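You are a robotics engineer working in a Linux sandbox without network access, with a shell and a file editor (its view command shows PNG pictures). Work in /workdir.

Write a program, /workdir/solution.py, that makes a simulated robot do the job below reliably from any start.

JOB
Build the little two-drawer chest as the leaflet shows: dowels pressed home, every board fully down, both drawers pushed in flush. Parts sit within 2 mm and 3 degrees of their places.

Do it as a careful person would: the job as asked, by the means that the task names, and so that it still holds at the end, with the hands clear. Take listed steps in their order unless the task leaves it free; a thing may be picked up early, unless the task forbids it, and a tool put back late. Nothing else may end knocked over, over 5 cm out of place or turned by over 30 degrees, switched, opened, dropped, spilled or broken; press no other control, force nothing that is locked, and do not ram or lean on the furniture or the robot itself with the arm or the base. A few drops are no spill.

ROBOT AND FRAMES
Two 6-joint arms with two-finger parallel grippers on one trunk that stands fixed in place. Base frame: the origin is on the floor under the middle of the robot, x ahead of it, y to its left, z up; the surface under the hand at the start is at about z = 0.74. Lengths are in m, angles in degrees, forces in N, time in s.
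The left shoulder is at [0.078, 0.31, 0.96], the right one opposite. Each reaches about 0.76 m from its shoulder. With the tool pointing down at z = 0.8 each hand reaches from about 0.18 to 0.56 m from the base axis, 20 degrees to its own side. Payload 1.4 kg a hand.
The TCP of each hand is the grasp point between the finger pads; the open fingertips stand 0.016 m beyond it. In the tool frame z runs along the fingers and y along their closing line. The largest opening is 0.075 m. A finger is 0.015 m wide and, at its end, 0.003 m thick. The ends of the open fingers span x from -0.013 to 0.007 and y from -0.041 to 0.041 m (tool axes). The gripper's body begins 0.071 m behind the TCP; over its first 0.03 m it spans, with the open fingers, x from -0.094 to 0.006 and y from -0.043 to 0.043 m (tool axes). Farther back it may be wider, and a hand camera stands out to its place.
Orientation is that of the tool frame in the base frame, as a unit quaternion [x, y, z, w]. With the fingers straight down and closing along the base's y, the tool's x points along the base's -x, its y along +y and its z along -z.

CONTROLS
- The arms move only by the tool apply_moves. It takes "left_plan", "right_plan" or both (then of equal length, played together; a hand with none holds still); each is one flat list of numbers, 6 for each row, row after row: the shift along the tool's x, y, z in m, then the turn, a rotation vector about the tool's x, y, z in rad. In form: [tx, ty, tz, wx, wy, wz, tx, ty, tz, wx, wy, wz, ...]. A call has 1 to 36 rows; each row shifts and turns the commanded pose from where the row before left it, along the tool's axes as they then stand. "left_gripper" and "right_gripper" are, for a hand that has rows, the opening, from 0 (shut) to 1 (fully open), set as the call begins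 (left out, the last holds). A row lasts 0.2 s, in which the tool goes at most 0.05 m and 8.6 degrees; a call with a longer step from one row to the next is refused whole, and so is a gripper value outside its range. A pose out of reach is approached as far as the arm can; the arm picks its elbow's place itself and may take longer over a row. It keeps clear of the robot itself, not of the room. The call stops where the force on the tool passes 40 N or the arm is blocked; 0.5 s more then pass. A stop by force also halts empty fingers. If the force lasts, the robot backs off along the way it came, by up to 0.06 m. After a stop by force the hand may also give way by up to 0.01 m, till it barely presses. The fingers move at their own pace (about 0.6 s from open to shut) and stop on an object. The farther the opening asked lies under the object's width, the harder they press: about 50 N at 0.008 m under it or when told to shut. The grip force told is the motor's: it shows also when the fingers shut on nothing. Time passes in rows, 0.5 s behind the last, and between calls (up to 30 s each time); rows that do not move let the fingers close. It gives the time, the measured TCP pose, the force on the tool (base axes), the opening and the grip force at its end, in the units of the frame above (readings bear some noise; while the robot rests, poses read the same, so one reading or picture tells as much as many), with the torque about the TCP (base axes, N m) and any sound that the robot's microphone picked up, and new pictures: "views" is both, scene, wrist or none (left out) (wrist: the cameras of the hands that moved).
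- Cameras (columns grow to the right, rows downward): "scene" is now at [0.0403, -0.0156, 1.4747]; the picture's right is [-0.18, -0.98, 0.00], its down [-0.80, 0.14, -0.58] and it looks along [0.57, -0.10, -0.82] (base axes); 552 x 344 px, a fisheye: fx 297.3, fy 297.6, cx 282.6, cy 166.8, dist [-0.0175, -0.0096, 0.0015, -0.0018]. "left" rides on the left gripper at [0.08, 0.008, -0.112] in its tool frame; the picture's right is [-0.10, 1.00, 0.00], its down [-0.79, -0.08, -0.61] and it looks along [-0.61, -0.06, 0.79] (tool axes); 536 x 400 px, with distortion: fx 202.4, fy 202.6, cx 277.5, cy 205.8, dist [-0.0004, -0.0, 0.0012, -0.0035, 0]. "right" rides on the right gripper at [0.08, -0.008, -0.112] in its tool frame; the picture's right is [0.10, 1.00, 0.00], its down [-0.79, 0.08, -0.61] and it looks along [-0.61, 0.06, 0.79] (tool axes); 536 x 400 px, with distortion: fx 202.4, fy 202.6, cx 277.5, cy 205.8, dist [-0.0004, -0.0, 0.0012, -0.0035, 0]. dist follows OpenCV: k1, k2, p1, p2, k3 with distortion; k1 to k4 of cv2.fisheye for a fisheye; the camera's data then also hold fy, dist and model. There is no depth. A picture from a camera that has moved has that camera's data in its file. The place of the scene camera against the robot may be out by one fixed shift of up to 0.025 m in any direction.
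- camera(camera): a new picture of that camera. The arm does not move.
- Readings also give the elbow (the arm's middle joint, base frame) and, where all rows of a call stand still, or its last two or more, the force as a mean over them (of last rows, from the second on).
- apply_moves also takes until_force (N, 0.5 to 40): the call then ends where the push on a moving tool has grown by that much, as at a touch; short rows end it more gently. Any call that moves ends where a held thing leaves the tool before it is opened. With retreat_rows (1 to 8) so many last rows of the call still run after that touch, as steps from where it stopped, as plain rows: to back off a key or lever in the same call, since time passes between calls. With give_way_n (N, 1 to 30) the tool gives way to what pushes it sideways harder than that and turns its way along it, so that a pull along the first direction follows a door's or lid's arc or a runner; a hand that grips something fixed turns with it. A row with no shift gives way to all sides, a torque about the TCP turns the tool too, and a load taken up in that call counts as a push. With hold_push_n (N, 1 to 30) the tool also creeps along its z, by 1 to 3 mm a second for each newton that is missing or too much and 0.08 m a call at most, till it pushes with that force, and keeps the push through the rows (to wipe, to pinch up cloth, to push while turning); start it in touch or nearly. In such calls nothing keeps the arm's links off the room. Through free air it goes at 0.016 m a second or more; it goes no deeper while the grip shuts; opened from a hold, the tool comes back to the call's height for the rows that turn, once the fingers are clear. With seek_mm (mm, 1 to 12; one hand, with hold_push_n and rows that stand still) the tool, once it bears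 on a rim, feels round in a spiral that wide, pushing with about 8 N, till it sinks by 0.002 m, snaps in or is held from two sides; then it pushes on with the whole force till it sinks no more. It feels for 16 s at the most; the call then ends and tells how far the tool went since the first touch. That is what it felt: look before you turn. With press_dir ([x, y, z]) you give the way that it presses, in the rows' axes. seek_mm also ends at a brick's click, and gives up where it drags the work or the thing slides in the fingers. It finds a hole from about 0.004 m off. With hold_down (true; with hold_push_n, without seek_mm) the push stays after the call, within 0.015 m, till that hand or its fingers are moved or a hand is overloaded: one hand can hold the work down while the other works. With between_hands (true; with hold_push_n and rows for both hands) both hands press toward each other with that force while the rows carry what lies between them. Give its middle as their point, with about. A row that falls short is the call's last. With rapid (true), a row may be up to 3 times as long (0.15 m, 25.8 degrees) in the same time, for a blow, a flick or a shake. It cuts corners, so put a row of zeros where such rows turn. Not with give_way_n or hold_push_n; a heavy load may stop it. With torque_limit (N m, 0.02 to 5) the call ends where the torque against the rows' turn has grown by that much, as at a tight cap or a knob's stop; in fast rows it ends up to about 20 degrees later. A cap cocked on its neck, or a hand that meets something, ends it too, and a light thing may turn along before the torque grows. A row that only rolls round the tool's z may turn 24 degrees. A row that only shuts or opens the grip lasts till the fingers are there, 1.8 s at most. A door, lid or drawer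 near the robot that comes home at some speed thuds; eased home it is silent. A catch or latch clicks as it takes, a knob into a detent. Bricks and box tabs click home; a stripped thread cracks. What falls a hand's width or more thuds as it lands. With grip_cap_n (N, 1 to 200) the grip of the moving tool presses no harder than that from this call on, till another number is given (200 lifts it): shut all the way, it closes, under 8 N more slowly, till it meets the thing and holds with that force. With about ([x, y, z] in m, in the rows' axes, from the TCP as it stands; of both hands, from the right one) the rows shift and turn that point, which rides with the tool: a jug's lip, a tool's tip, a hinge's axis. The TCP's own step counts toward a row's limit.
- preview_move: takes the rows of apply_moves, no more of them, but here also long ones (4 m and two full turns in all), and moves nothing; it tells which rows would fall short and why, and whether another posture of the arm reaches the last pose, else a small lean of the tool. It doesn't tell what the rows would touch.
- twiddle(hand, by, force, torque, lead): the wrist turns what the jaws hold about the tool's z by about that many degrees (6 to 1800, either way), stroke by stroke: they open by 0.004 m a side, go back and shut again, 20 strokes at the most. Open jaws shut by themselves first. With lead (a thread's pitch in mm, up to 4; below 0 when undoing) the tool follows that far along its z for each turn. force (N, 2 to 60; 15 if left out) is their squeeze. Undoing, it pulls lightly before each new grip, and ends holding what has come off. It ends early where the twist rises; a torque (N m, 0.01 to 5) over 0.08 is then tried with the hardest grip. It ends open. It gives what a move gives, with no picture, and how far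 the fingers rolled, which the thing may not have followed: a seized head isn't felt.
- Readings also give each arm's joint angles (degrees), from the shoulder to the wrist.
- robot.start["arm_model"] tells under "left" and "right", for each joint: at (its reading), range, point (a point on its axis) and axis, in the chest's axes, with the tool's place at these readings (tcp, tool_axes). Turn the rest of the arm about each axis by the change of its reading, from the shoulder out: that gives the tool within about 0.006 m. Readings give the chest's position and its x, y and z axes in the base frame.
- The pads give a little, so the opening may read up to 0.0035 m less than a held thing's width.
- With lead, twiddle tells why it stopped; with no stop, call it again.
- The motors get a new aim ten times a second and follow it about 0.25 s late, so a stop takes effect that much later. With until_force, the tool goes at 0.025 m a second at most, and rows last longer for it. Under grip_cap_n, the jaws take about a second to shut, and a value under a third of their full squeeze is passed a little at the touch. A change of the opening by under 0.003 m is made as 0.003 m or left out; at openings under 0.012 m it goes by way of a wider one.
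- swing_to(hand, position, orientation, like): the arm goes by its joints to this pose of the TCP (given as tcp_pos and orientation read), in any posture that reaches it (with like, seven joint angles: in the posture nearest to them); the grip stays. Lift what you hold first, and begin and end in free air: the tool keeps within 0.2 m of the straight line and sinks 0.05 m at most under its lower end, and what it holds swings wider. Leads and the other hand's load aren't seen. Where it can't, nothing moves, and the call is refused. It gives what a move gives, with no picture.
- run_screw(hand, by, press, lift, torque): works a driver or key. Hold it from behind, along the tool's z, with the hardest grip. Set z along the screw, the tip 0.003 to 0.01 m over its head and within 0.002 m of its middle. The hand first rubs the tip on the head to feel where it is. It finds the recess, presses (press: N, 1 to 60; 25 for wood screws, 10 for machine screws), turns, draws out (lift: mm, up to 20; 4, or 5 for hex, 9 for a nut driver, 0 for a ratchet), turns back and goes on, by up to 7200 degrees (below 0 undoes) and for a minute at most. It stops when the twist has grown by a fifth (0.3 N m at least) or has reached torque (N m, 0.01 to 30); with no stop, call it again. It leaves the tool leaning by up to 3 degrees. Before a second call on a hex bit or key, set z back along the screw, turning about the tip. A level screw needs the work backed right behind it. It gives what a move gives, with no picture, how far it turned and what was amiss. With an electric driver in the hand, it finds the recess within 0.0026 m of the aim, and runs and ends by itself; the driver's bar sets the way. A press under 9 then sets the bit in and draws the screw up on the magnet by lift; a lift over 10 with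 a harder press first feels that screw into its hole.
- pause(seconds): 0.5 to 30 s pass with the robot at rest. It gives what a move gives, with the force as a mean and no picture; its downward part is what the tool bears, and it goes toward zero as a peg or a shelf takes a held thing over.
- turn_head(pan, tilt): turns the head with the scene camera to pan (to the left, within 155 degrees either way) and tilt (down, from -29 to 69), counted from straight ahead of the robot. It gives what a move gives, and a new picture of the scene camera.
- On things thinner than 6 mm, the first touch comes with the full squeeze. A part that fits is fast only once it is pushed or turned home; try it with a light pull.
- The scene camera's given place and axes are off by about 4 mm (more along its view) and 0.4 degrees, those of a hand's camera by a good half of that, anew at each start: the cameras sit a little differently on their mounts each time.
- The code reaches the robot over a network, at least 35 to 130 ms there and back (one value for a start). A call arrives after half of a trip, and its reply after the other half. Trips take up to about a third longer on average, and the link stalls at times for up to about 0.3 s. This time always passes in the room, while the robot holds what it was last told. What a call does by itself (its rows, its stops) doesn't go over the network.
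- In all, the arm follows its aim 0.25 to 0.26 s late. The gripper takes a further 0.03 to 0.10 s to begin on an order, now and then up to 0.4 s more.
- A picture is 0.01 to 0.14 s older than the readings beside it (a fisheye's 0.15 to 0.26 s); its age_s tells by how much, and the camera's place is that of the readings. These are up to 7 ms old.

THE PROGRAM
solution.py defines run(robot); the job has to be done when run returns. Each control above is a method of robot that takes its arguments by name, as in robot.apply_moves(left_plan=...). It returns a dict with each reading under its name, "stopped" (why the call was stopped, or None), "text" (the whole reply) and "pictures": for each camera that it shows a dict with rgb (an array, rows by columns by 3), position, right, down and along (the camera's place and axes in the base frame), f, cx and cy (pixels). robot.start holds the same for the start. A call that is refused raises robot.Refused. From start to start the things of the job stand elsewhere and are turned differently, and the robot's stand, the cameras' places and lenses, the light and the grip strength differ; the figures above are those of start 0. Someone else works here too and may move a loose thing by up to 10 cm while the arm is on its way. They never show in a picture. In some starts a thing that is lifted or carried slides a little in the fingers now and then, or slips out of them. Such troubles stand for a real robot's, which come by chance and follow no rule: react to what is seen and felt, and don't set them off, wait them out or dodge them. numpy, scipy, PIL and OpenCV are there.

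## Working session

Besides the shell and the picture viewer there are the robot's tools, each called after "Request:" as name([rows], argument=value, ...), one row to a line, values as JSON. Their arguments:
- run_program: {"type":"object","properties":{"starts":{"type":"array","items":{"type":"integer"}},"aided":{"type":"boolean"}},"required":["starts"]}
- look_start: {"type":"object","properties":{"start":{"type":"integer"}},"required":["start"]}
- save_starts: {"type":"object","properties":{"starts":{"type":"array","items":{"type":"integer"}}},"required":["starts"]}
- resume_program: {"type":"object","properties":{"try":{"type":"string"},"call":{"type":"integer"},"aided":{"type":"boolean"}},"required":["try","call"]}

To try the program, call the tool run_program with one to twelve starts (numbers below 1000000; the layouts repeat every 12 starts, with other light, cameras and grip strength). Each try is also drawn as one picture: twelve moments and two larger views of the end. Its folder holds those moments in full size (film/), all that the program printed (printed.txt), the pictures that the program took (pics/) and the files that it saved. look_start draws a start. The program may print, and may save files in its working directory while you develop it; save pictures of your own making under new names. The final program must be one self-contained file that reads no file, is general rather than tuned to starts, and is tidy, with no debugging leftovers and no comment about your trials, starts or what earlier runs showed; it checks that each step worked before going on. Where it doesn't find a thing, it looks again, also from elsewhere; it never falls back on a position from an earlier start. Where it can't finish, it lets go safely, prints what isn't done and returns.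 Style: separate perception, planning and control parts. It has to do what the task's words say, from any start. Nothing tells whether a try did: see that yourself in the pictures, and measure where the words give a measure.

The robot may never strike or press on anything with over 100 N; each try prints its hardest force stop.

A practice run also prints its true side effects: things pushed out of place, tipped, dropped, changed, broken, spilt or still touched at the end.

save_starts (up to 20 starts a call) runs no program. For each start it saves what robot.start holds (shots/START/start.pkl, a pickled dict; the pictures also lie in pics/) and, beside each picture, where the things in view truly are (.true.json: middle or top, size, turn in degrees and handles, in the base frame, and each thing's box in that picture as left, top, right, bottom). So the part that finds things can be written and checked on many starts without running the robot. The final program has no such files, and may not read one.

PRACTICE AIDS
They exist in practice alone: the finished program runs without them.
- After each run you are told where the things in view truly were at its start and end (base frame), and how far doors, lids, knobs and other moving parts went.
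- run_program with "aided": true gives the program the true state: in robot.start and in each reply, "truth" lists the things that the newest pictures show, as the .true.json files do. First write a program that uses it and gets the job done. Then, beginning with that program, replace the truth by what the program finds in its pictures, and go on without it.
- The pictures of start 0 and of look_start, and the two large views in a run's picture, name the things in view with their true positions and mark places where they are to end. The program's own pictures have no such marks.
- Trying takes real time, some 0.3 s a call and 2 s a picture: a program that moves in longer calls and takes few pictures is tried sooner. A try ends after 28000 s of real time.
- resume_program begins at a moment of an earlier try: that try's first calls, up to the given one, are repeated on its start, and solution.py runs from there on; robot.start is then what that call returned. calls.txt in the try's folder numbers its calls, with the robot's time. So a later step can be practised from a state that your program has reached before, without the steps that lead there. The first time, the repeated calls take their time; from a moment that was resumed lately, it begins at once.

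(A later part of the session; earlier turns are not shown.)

```bash
cd /workdir; sed -n '/^class Outline/,$p' src/d_vision.py; sed -n '/    def distance/,/^$/p' src/d_vision.py
```

```text
class Outline:
    """The pieces of outline that a picture should show of some parts."""

    def __init__(self, picture, parts, solids):
        pieces, owner, colour = [np.zeros((0, 2, 3))], [], []
        for index, part in enumerate(parts):
            if part.edges:
                groups = [(round_pieces(picture, apply(part.pose, points)), c) for points, c in part.rounds]
                for found, c in groups + [(box_pieces(picture, part), -1)]:
                    pieces.append(found)
                    owner += [index] * len(found)
                    colour += [c] * len(found)
        pieces, owner, colour = np.concatenate(pieces), np.array(owner, int), np.array(colour, int)
        pixels, depth = picture.project(pieces)
        along = unit(pixels[:, 1] - pixels[:, 0] + 1e-9)
        normal = np.c_[-along[:, 1], along[:, 0]]
        across = pixels[:, :, None] + np.array([-2.6, -0.8, 0.8, 2.6])[:, None] * normal[:, None, None]
        hit, box, face = solids.cast(picture.pose[:3, 3], picture.rays(across))
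        label, seen = box * 3 + face, solids.colour[box]
        is_round = colour >= 0
        hidden = hit < (depth * 0.96 - 0.002)[:, :, None]
        grazing = picture.focal[0] * 0.06
        near = np.abs(hit - depth[:, :, None]) < depth[:, :, None] / grazing
        index_of = {id(part): index for index, part in enumerate(parts)}
        own = np.array([index_of.get(id(part), -1) for part in solids.parts] + [-1])[box] == owner[:, None, None]
        step = (label[:, :, 1] != label[:, :, 2]) & np.any((own & near)[:, :, 1:3], axis=2)
        flush = (face[:, :, 1] == face[:, :, 2]) & (seen[:, :, 1] == seen[:, :, 2]) & np.all(near[:, :, 1:3], axis=2)
        step &= ~(flush & np.all(own[:, :, 1:3], axis=2))
        contrast = seen[:, :, 1] != seen[:, :, 2]
        alone = (label[:, :, 0] == label[:, :, 1]) & (label[:, :, 2] == label[:, :, 3])
        plain = (seen[:, :, 0] == seen[:, :, 1]) & (seen[:, :, 2] == seen[:, :, 3])
        good_box = np.all(step & (alone | (contrast & plain)), axis=1) & np.all(seen[:, 0] == seen[:, 1], axis=1)
        covered = hit < (depth - 0.0006 - depth / picture.focal[0])[:, :, None]
        sunk = np.any(covered[:, :, 1], axis=1) & (colour != BLACK)
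        good_round = ~sunk & ~np.any(hidden[:, :, :2] | (hidden & ~own)[:, :, 2:], axis=(1, 2))
        keep = np.where(is_round, good_round, good_box) & np.all(picture.inside(pixels, 4), axis=1)
        sides = np.c_[np.where(is_round, colour, seen[:, 0, 1]), seen[:, 0, 2]]

        self.picture, self.owner, self.sides = picture, owner[keep], sides[keep]
        self.pixels, self.normal, self.points = pixels[keep], normal[keep], pieces[keep].mean(axis=1)
        self.noise = np.where(is_round, 0.5, np.where(np.all(alone & contrast, axis=1), 0.3, 0.55))[keep]
        moved = picture.project(self.points[:, None] + np.vstack([np.zeros(3), 1e-4 * np.eye(3)]))[0]
        self.slope = np.einsum('nij,nj->ni', moved[:, 1:] - moved[:, :1], self.normal) / 1e-4
        self.trust = np.zeros(len(self.owner))

    def search(self, reach):
        """The four likeliest edges across each piece: their offsets in pixels and their weights."""
        if len(self.owner) == 0:
            return np.zeros((0, 4)), np.zeros((0, 4))
        steps = np.arange(-reach - 2, reach + 2.1, 0.5)
        share = np.linspace(0, 1, 7)[:, None]
        line = self.pixels[:, :1] + share * (self.pixels[:, 1:] - self.pixels[:, :1])
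        profile = self.picture.sample(line[:, :, None] + steps[:, None] * self.normal[:, None, None]).mean(axis=1)
        change = profile[:, 3:] + profile[:, 2:-1] - profile[:, 1:-2] - profile[:, :-3]
        strength = np.sqrt(np.square(change).mean(axis=2)) / 2
        before, middle, after = strength[:, :-2], strength[:, 1:-1], strength[:, 2:]
        fine = 0.25 * (after - before) / np.maximum(2 * middle - before - after, 1e-3)
        offsets = (steps[2:-3] + 0.25) + np.clip(fine, -0.25, 0.25)
        logs = np.log(profile + 12)
        jump = logs[:, :-5] - logs[:, 5:]
        light, tint = jump.mean(axis=2), jump[..., 0] - jump[..., 2]
        expected = TINT[self.sides[:, 0]] - TINT[self.sides[:, 1]]
        misfit = np.square((light - expected[:, :1]) / 0.6) + np.square((tint - 0.8 * expected[:, 1:]) / 0.28)
        match = np.where(np.isnan(misfit), 0.4, 0.04 + np.exp(-0.5 * np.nan_to_num(misfit)))
        weights = np.where((middle >= before) & (middle > after), match * middle ** 2 / (middle ** 2 + 36), 0)
        best = np.argsort(-weights * (1 - 0.3 * np.abs(offsets) / reach), axis=1)[:, :4]
        return np.take_along_axis(offsets, best, 1), np.take_along_axis(weights, best, 1)

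    def jacobian(self, T):
        """Pixels that each piece moves for a step of a frame T that carries it."""
        return np.c_[self.slope @ T[:3, :3], np.cross(self.points - T[:3, 3], self.slope) @ T[:3, :3]]


def agreement(offsets, weights, moved, width):
    """Weight of each found edge when the pieces have moved so far."""
    return weights * np.exp(-0.5 * np.square((offsets - moved[..., None]) / width))


def solve_offsets(J, offsets, weights, noise, mean, cov, widths, starts):
    """The robust step that lays the pieces on their edges, and its information matrix."""
    prior = np.linalg.inv(cov)
    trials = [np.zeros(len(mean))]
    if starts:
        draws = np.random.default_rng(0).standard_normal((starts, len(mean))) @ np.linalg.cholesky(cov).T + mean
        scores = agreement(offsets, weights, draws @ J.T, widths[0]).max(axis=2).sum(axis=1)
        trials += list(draws[np.argsort(-scores)[:5]])
    best = None
    rows = np.arange(len(J))
    for step in trials:
        for width in widths:
            for _ in range(2):
                support = agreement(offsets, weights, J @ step, width)
                choice = support.argmax(axis=1)
                trust = support[rows, choice] / (support.sum(axis=1) + 0.12)
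                scale = trust / (noise ** 2 + max(width - 0.7, 0) ** 2)
                information = J.T @ (J * scale[:, None])
                step = np.linalg.solve(information + prior, J.T @ (scale * offsets[rows, choice]) + prior @ mean)
        score = 3 * trust.sum() - 0.5 * (step - mean) @ prior @ (step - mean)
        if best is None or score > best[0]:
            best = score, step, information, trust
    return best[1:]


def fit(pictures, parts, free=(), blockers=()):
    """Adjusts the pictures' cameras and the free parts to the edges; all need a covariance.

    A held part rides on the camera of its hand, another on its base.  Returns for each part
    the number of pieces of outline that were looked for and the number found.
    """
    blocks = list(pictures) + list(free)
    cameras = {picture.hand: picture for picture in pictures}
    carrier = {id(part): cameras.get(part.hand) if part.hand else part.base for part in list(parts) + list(blockers)}
    size = 6 * len(blocks)
    cov = np.zeros((size, size))
    for i, block in enumerate(blocks):
        cov[6 * i:6 * i + 6, 6 * i:6 * i + 6] = block.cov
    total = np.zeros(size)
    reach = None
    for _ in range(4):
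        solids = Solids(list(parts) + list(blockers), bulk=False)
        outlines = [Outline(picture, parts, solids) for picture in pictures]
        J = np.zeros((sum(len(o.owner) for o in outlines), size))
        first = 0
        for outline in outlines:
            rows = slice(first, first + len(outline.owner))
            first = rows.stop
            for i, block in enumerate(blocks):
                rides = np.array([part is block or carrier[id(part)] is block for part in parts], float)
                sign = rides[outline.owner] - (block is outline.picture)
                J[rows, 6 * i:6 * i + 6] = sign[:, None] * outline.jacobian(block.pose)
        owner = np.concatenate([o.owner for o in outlines])
        if len(J) == 0:
            trust, information = np.zeros(0), 0
            break
        if reach is None:
            doubts = np.sqrt(np.sum(J @ cov * J, axis=1))
            doubt = max(np.percentile(doubts[owner == i], 80) for i in np.unique(owner))
            reach = int(np.clip(2.5 * doubt + 2, 4, 36))
        offsets, weights = map(np.concatenate, zip(*(outline.search(reach) for outline in outlines)))
        noise = np.concatenate([outline.noise for outline in outlines])
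        widths = np.geomspace(np.clip(reach / 4, 1.2, 4), 0.7, 3 if reach <= 4 else 5)
        starts = 0 if reach <= 5 else min(25 * reach, 600)
        step, information, trust = solve_offsets(J, offsets, weights, noise, -total, cov, widths, starts)
        total += step
        for i, block in enumerate(blocks):
            before, block.pose = block.pose, block.pose @ step_pose(step[6 * i:6 * i + 6])
            for part in list(parts) + list(blockers):
                if carrier[id(part)] is block:
                    part.pose = block.pose @ inverse(before) @ part.pose
        moved = np.abs(J @ step).max()
        if moved < 0.7 and reach <= 6:
            break
        reach = 4 if moved < 8 else 6
    after = np.linalg.inv(information + np.linalg.inv(cov))
    for i, block in enumerate(blocks):
        block.cov = after[6 * i:6 * i + 6, 6 * i:6 * i + 6]
    first = 0
    for outline in outlines:
        outline.trust = trust[first:first + len(outline.owner)]
        outline.picture.outline = outline
        first += len(outline.owner)
    return {part: (int(np.sum(owner == i)), int(np.sum(trust[owner == i] > 0.4))) for i, part in enumerate(parts)}


def refine(pictures, parts, free, blockers):
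    """Fits, but keeps only what the edges bear out.  Returns the parts that were found."""
    before = {part: (part.pose, part.cov) for part in free}
    for part in free:
        part.stir(0.1)
    counts = fit(pictures, parts, free, blockers)
    seen = [part for part, (looked, found) in counts.items() if found >= max(6, 0.5 * looked)]
    for picture in pictures:
        found = (picture.outline.trust > 0.4) & np.array([part in seen for part in parts])[picture.outline.owner]
        picture.sound, picture.counts = found.sum() >= max(6, 0.36 * len(found)), counts
    for part in free:
        if part not in seen:
            part.pose, part.cov = before[part]
    return seen


def seek(pictures, part, others):
    """A clearly better pose, somewhat further afield, for a part whose outline was hardly found; or None."""
    looked, found = pictures[0].counts[part]
    if part.boxes and looked >= 14 and found < 0.68 * looked:
        for size in (3,) if part.base else (3, 9):
            twin = part.at(part.pose)
            twin.stir(size)
            wanted, got = fit(list(map(copy.copy, pictures)), [twin], [twin], list(map(copy.copy, others)))[twin]
            if got > max(0.58 * wanted, 1.15 * found + 4):
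                return twin.pose
    return None


def observe(pictures, parts, blockers):
    """Refines the cameras and all parts but the first; does so anew if one of them has strayed."""
    before = [(thing, thing.pose, thing.cov) for thing in pictures + parts + blockers]
    seen = refine(pictures, parts, parts[1:], blockers)
    places = {part: seek(pictures, part, [rest for rest in parts if rest is not part] + blockers) for part in parts[1:]}
    strays = {part: place for part, place in places.items() if place is not None}
    if strays:
        for thing, place, cov in before:
            thing.pose, thing.cov = strays.get(thing, place), cov
        for part in strays:
            part.stir(1)
        seen = refine(pictures, parts, parts[1:], blockers)
    for part, (looked, found) in pictures[0].counts.items():
        missing = looked >= 25 and found < 0.3 * looked and all(picture.sound for picture in pictures)
        part.lost = bool(part.boxes) and part not in seen and (part.lost or missing)
    return seen


def foresee(picture, part, base, blockers):
    """How uncertain the corners of a part would be against a base, going by one picture that is yet to be taken."""
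    outline = Outline(picture, [part, base], Solids([part, base, *blockers], bulk=False))
    noise = np.hypot(outline.noise, 0.3 * MM * np.linalg.norm(outline.slope, axis=1))
    J = outline.jacobian(part.pose) / (noise * np.where(outline.sides[:, 0] == outline.sides[:, 1], 2, 1))[:, None]
    prior = np.linalg.inv(part.play + spread(1.5, 1.5, 1.5, 0.5, 0.5, 0.5) * (1 if part.hand else 0.2))
    cov = sum(np.linalg.inv(J[outline.owner == i].T @ J[outline.owner == i] + prior) for i in (0, 1))
    levers = np.array([np.c_[np.eye(3), np.cross(np.eye(3), corner).T] for corner in part.shell(1.0)])
    return np.sqrt(np.einsum('nij,jk,nik->n', levers, cov, levers).mean())
    def distance(self, points, far=0.04, steep=1.0):
        """Signed distance of each point from the nearest box, up to a limit; heights count steep times."""
        flat = points.reshape(-1, 3).astype(np.float32)
        order = np.argsort(flat[:, 1])
        x, y, z = ordered = np.ascontiguousarray(flat[order].T)
        least = np.full(len(flat), far, np.float32)
        reach = np.einsum('bij,bj->bi', np.abs(self.axes), self.half) + far
        low, high = self.middle - reach, self.middle + reach
        for b in np.flatnonzero(np.all((high > ordered.min(axis=1)) & (low < ordered.max(axis=1)), axis=1)):
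            i, j = np.searchsorted(y, np.float32([low[b, 1], high[b, 1]]))
            near = i + np.flatnonzero((z[i:j] < high[b, 2]) & (x[i:j] > low[b, 0]) & (x[i:j] < high[b, 0]))
            beyond = np.abs(self.axes[b].T @ (ordered[:, near] - self.middle[b][:, None])) - self.half[b][:, None]
            beyond[np.abs(self.axes[b, 2]).argmax()] *= steep
            outside = np.sqrt(np.square(np.maximum(beyond, 0)).sum(axis=0))
            least[near] = np.minimum(least[near], outside + np.minimum(beyond.max(axis=0), 0))
        result = np.empty_like(least)
        result[order] = least
        return result.reshape(points.shape[:-1])
```

```bash
cd /workdir; wc -l src/*.py; ls; ls runs 2>/dev/null | tail -5; cat dev/ed.py
```

```text
   118 src/a_geometry.py
   181 src/b_kit.py
   150 src/c_arm.py
   395 src/d_vision.py
    97 src/e_calibration.py
   288 src/f_search.py
   211 src/g_grips.py
   525 src/h_planner.py
   235 src/i_control.py
   227 src/j_survey.py
   184 src/k_board.py
   292 src/l_dowels.py
   255 src/m_carcass.py
   154 src/n_drawers.py
   131 src/z_job.py
    20 src/zz_run.py
  3463 total
__pycache__
dev
pics
runs
shots
solution.py
src
start0
tmp
046_start193
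046_start194
046_start195
046_start196
046_start197
def sub(f,a,b):
    f='/workdir/'+f; s=open(f).read(); assert a in s,(f,a); open(f,'w').write(s.replace(a,b,1))
def cut(f,a,b,new):
    f='/workdir/'+f; s=open(f).read(); i=s.index(a); j=s.index(b,i) if b else len(s); open(f,'w').write(s[:i]+new+s[j:])
import glob as _g
for _f in _g.glob('/workdir/src/[a-z]_*.py'): globals()[_f.split('/')[-1][0].upper()]='src/'+_f.split('/')[-1]
```

```bash
cd /workdir; cat src/k_board.py src/z_job.py src/zz_run.py
```

```text
# ======================================================================================
# The job: handling parts, and bringing the work within reach
# ======================================================================================

IN_HAND = spread(1.2, 0.3, 1.2, 0.5, 2, 0.4)


class Bench:
    """Takes hold of parts and moves them about."""

    def __init__(self, survey):
        self.survey, self.rig, self.world, self.cal, self.plan = survey, survey.rig, survey.world, survey.cal, survey.plan

    def line_up(self, hand, aim, gap, point=TIP_MIDDLE, way=UP, within=0.0008, turn=DEG, tries=4):
        """Brings a hand, under the cameras' eyes, to a gap short of the pose that the aim gives by the latest pictures."""
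        for _ in range(3):
            self.rig.settle(hand, shifted(aim(), gap * way), point, within, tries, way, turn)
            self.rig.look(hand)
            if self.world.chest.lost:
                raise Trouble('the chest is not where it was')
            if self.rig.is_at(hand, shifted(aim(), gap * way), point, 1.5 * within, way, 1.5 * turn):
                break

    def grip(self, hand, *widths):
        """Shuts the fingers, and checks that they have stopped on something of one of these widths."""
        width = self.rig.set_fingers(hand, 0)
        if not any(max(wanted - 0.004, 0.001) < width < wanted + 0.0025 for wanted in widths):
            raise Trouble(f'the {hand} fingers have missed their hold')
        return width

    def check_hold(self, part, doubt=IN_HAND):
        """Measures how a part sits in the fingers, even if it has swung round between them."""
        part.doubt(doubt, self.rig.tool(part.hand))
        pictures, seen = self.rig.look(part.hand)
        if self.rig.arms[part.hand].width < 0.001:
            raise Trouble(f'the {part.name} has slipped from the fingers')
        if part.lost:
            tool = self.rig.tool(part.hand)
            swung = [tool @ pose(R=rot_y(angle * DEG)) @ part.grip for angle in range(-60, 61, 8)]
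            place = track_down(pictures[0], part, self.world.besides(part), swung, spread(4, 4, 4, 3, 3, 3))
            part.grip, part.lost = part.grip if place is None else inverse(tool) @ place, False
            self.rig.carry()
        return part in seen

    def take(self, part, choice, errand=None):
        """Grips a wall of a part from above and lifts the part clear."""
        hand = choice.hand
        self.rig.go(hand, raised(part.pose @ choice.tool, 0.05), choice.opening)
        part.stir(0.7)
        if part not in self.rig.look(hand)[1]:
            part.lost = True
            raise Trouble(f'the {part.name} is not where it was')
        self.line_up(hand, lambda: part.pose @ choice.tool, 0.028, within=0.0012)
        self.rig.glide(hand, part.pose @ choice.tool)
        self.rig.settle(hand, part.pose @ choice.tool, within=0.0015, tries=2)
        self.rig.look(hand)
        self.pinch(part, choice)
        part.taken_from, part.errand, part.base = part.pose, errand, None
        self.lift(part)
        self.check_hold(part)

    def lift(self, part):
        """Raises a held part until it is out of whatever guides it."""
        for _ in range(3):
            self.rig.rise(part.hand, 0.03)
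            if Solids(self.plan.things()).distance(apply(part.pose, part.shell())).min() > 0.002:
                break

    def pinch(self, part, choice):
        """Shuts the fingers on a wall, which draws it in line with them."""
        self.grip(choice.hand, choice.width)
        off = step_between(choice.tool, inverse(part.pose) @ self.rig.tool(choice.hand))
        part.hand, part.grip = choice.hand, inverse(choice.tool @ step_pose(off * [1, 0, 1, 0, 1, 0]))

    def pass_on(self, part, choice, place):
        """Has the other hand take a held wall over its upper edge, at a place."""
        giver, taker = part.hand, choice.hand
        self.bring(part, place)
        self.rig.travel(taker, part.pose @ raised(choice.tool, 0.05), choice.opening + 0.006)
        for gap in (0.028, 0.028, 0):
            self.rig.look(*HANDS)
            self.rig.settle(taker, part.pose @ raised(choice.tool, gap), within=0.0015, tries=3)
        self.pinch(part, choice)
        self.rig.set_fingers(giver, choice.opening + 0.006)
        self.rig.glide(giver, self.plan.withdrawal(giver))
        self.rig.park(giver)
        self.check_hold(part)

    def hover(self, part, base, place, point=(0, 0, 0), way=UP, within=0.0008, turn=0.4 * DEG, tries=7):
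        """Lines up a point of a held part with a place in the frame of a base."""
        point = apply(part.grip, point)
        self.line_up(part.hand, lambda: base.pose @ place @ inverse(part.grip), 0, point, way, within, turn, tries)

    def bring(self, part, place):
        self.rig.go(part.hand, place @ inverse(part.grip))
        self.check_hold(part)

    def set_down(self, part, place):
        hand = part.hand
        self.bring(part, raised(place, 0.025))
        self.hover(part, self.world.board, raised(place, 0.006), within=0.002, turn=DEG, tries=4)
        self.rig.glide(hand, raised(place, -0.0015) @ inverse(part.grip), 0.003)
        self.rig.release(hand, self.rig.arms[hand].width + 0.012)
        part.rest(place[2, 3])
        self.rig.rise(hand, 0.04)
        self.rig.look(hand)

    def deliver(self, part):
        """Sets a part down at the end of its errand; should that fail, its errand is to go back."""
        place, part.errand = part.errand, part.taken_from
        self.set_down(part, place)

    def fetch(self, part, last_grips, goals, grips=None, stages=()):
        """Takes up a part so that it can go through its goals, and sets it down for a new grip where that is needed."""
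        for _ in range(4):
            choice, stage = self.plan.transfer(part, last_grips, goals, grips or last_grips, stages)
            if not choice:
                break
            self.take(part, choice, stage)
            if stage is None:
                return
            self.deliver(part)
        raise Trouble(f'no hand can bring the {part.name} to its place')

    def push_down(self, point, force):
        """Presses on a point with the shut fingers."""
        choice = self.plan.either(touches(point + 0.008 * UP, -UP), [np.eye(4)])
        if not choice:
            raise Trouble('no hand can press there')
        self.rig.go(choice.hand, raised(choice.tool, 0.015), 0.0)
        self.line_up(choice.hand, lambda: choice.tool, -0.003, within=0.0015)
        self.rig.press(choice.hand, force)
        self.rig.relax(choice.hand)
        self.rig.rise(choice.hand, 0.035)

    def take_handle(self, hand, moved):
        for _ in range(3):
            choice = self.plan.handle(hand, moved)
            if not choice:
                raise Trouble(f'the {hand} hand finds no hold on the work board')
            over = self.plan.above(hand, choice.tool, 0.05 if hand == 'right' else 0.075)
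            self.rig.go(hand, over, choice.opening)
            self.survey.update_dowels(self.rig.look(hand)[0][0])
            if self.plan.leeway(choice) > 0.002:
                break
        self.rig.settle(hand, over, within=0.002)
        self.line_up(hand, lambda: choice.tool, 0.014, within=0.0012)
        self.rig.glide(hand, choice.tool)
        self.grip(hand, choice.width)
        return choice.opening

    def slide_board(self, goal):
        """Slides the work board with both hands to a pose in the base frame."""
        start = self.cal.board()
        moved = inverse(start) @ goal
        openings = {hand: self.take_handle(hand, moved) for hand in HANDS}
        first = {hand: self.rig.tool(hand) for hand in HANDS}
        way = unit(moved[:3, 3])
        forces = {hand: 6 * way + 4 * UP for hand in HANDS}
        try:
            for _ in range(20):
                left_over = max((apply(moved, first[hand][:3, 3]) - self.rig.tool(hand)[:3, 3]) @ way for hand in HANDS)
                if left_over < 0.005:
                    break
                ends = {hand: shifted(moved @ first[hand], -max(left_over - 0.02, 0) * way) for hand in HANDS}
                self.rig.follow({hand: self.rig.course(hand, raised(end, (self.rig.tool(hand) - end)[2, 3]), forces[hand])
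                                 for hand, end in ends.items()}, 0.006)
                # Pushing along the table also drives the soft arms up or down; they are kept lifting a little.
                forces = {hand: 0.7 * np.clip(self.rig.arms[hand].force[2] + 3, -15, 15) * UP for hand in HANDS}
        finally:
            self.rig.relax(*HANDS)
            before, after = (np.array([tools[hand][:3, 3] * [1, 1, 0] for hand in HANDS])
                             for tools in (first, {hand: self.rig.tool(hand) for hand in HANDS}))
            R = rot_z(np.diff([np.arctan2(*(ends[0] - ends[1])[1::-1]) for ends in (before, after)])[0])
            self.survey.shift_board(start @ pose(after.mean(axis=0) - R @ before.mean(axis=0), R), 4 * MM, 0.7 * DEG)
            self.world.dowels = []
            for hand in HANDS:
                self.rig.set_fingers(hand, openings[hand])
            for hand in HANDS:
                self.rig.rise(hand, 0.09, 0.012)
            for hand in HANDS:
                self.rig.look(hand)


# ======================================================================================
# The job as a whole
# ======================================================================================

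# Where the work board's middle is wanted, ahead of the robot; after the longest pull it still lies safely on the table.
DOWEL_DISTANCE, CARCASS_DISTANCE, LONGEST_PULL = 0.405, 0.35, 0.18


class Job:
    def __init__(self, robot):
        self.world = World()
        self.rig = Rig(robot, self.world)
        self.survey = Survey(self.rig)
        self.bench = Bench(self.survey)
        self.dowelling, self.carcass, self.drawers = Dowelling(self.bench), Carcass(self.bench), Drawers(self.bench)
        self.origin = None

    def persist(self, step, done, setbacks=6, rounds=12):
        """Repeats a step until it is done, and sets things straight after each trouble."""
        for _ in range(rounds):
            if done():
                return
            try:
                if self.world.lost():
                    self.survey.relocate()
                for part in self.world.parts():
                    if part.hand and part.errand is not None:
                        self.bench.deliver(part)
                step()
            except MISHAPS as trouble:
                setbacks -= 1
                if setbacks < 0:
                    raise
                print('Trying again:', str(trouble).split(';')[0])
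                self.recover()
        if not done():
            raise Trouble('the step makes no headway')

    def recover(self):
        """Frees the hands, the empty ones first, and finds out what has become of their loads."""
        if self.rig.onlooker:
            with contextlib.suppress(*MISHAPS):
                self.rig.park(self.rig.onlooker)
        for hand in sorted(HANDS, key=lambda hand: bool(self.world.load(hand))):
            arm, load = self.rig.arms[hand], self.world.load(hand)
            if load and arm.width < 0.001:
                self.write_off(load)
            with contextlib.suppress(*MISHAPS):
                self.rig.relax(hand)
                if not self.world.load(hand) and arm.gripping:
                    self.rig.set_fingers(hand, arm.width + 0.01)
                bulky = self.world.load(hand) not in (None, *self.world.dowels)
                if not bulky and self.rig.plan.space(hand).clearance(self.rig.tool(hand), arm.width) < 0.01:
                    self.rig.glide(hand, self.rig.plan.withdrawal(hand))

    def write_off(self, load):
        """Notes that a part has fallen from the fingers."""
        load.hand = load.errand = None
        if load in self.world.dowels:
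            self.world.dowels.remove(load)
        else:
            load.rest(self.rig.plan.landing_level(load))
            load.lost = True

    def next_stop(self, goal, least):
        """The pose nearest to a goal to which holds that score enough can slide the work board; None if that is hardly a move."""
        here = self.rig.cal.board()
        distance = np.linalg.norm((goal - here)[:2, 3])
        for length in np.arange(distance, 0.014, -0.006):
            place = blend(here, goal, length / distance)
            if all(self.rig.plan.handle(hand, inverse(here) @ place).score > least for hand in HANDS):
                return place
        return None

    def slide_board(self, goal, near):
        """Slides the work board toward a goal, with poor holds if the good ones do not bring it near, and tells if it is near."""
        for least in (-4, -12):
            self.persist(lambda: self.bench.slide_board(self.next_stop(goal, least)),
                         lambda: self.next_stop(goal, least) is None, 3, 6)
            if np.linalg.norm((goal - self.rig.cal.board())[:2, 3]) < near:
                return True
        return False

    def draw_board_near(self, distance, near=0.07):
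        """Pulls the work board toward the robot as far as that can be done; the work is tried wherever it ends."""
        self.origin = self.rig.cal.board() if self.origin is None else self.origin
        try:
            self.slide_board(shifted(self.origin, [-np.clip(self.origin[0, 3] - distance, 0, LONGEST_PULL), 0, 0]), near)
        except MISHAPS:
            self.recover()

    def set_dowels(self):
        self.draw_board_near(DOWEL_DISTANCE)
        self.persist(self.dowelling.advance, lambda: not self.dowelling.empty, 24, 100)

    def stand_uprights(self):
        self.draw_board_near(CARCASS_DISTANCE)
        for upright in self.world.uprights:
            self.persist(lambda: self.carcass.stand(upright), lambda: upright.home, 8, 24)

    def fit_back(self):
        self.draw_board_near(CARCASS_DISTANCE, 0.033)
        self.persist(self.carcass.fit_back, lambda: self.world.back.home)

    def put_top_on(self):
        self.persist(self.carcass.cap, lambda: self.world.top.home)

    def slide_drawers_in(self):
        self.persist(self.drawers.advance, lambda: not self.drawers.empty, 8, 30)
        for drawer in self.drawers.sunken:
            # The knobs are within reach only when the board is further off.
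            self.put_board_back()
            self.persist(lambda: self.drawers.close(drawer), lambda: drawer.home, 8, 20)

    def put_board_back(self):
        if self.origin is not None and not self.slide_board(self.origin, 0.025):
            raise Trouble('the hands find no hold on the work board')

    def leave_safely(self):
        """Gives up on the lost parts, and puts down whatever the hands still hold."""
        for part in self.world.lost():
            part.lost = part.edges = False
        for hand in HANDS:
            with contextlib.suppress(*MISHAPS):
                load = self.world.load(hand)
                if load in self.world.dowels:
                    self.dowelling.lay_out(load)
                elif load:
                    self.bench.set_down(load, load.taken_from)


def run(robot):
    job = Job(robot)
    steps = [('finding the parts', job.survey.begin), ('the dowels', job.set_dowels),
             ('the partition and the sides', job.stand_uprights), ('the back', job.fit_back),
             ('the top', job.put_top_on), ('the drawers', job.slide_drawers_in)]
    for index, (_, step) in enumerate(steps):
        try:
            step()
        except MISHAPS as trouble:
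            print(f'Stopped: {trouble}.  Not done:', ', '.join(name for name, _ in steps[index:]))
            job.leave_safely()
            break
    try:
        job.put_board_back()
    except MISHAPS as trouble:
        print(f'Stopped: {trouble}.  Not done: putting the work board back')
    with contextlib.suppress(*MISHAPS):
        job.rig.park(*HANDS)
```

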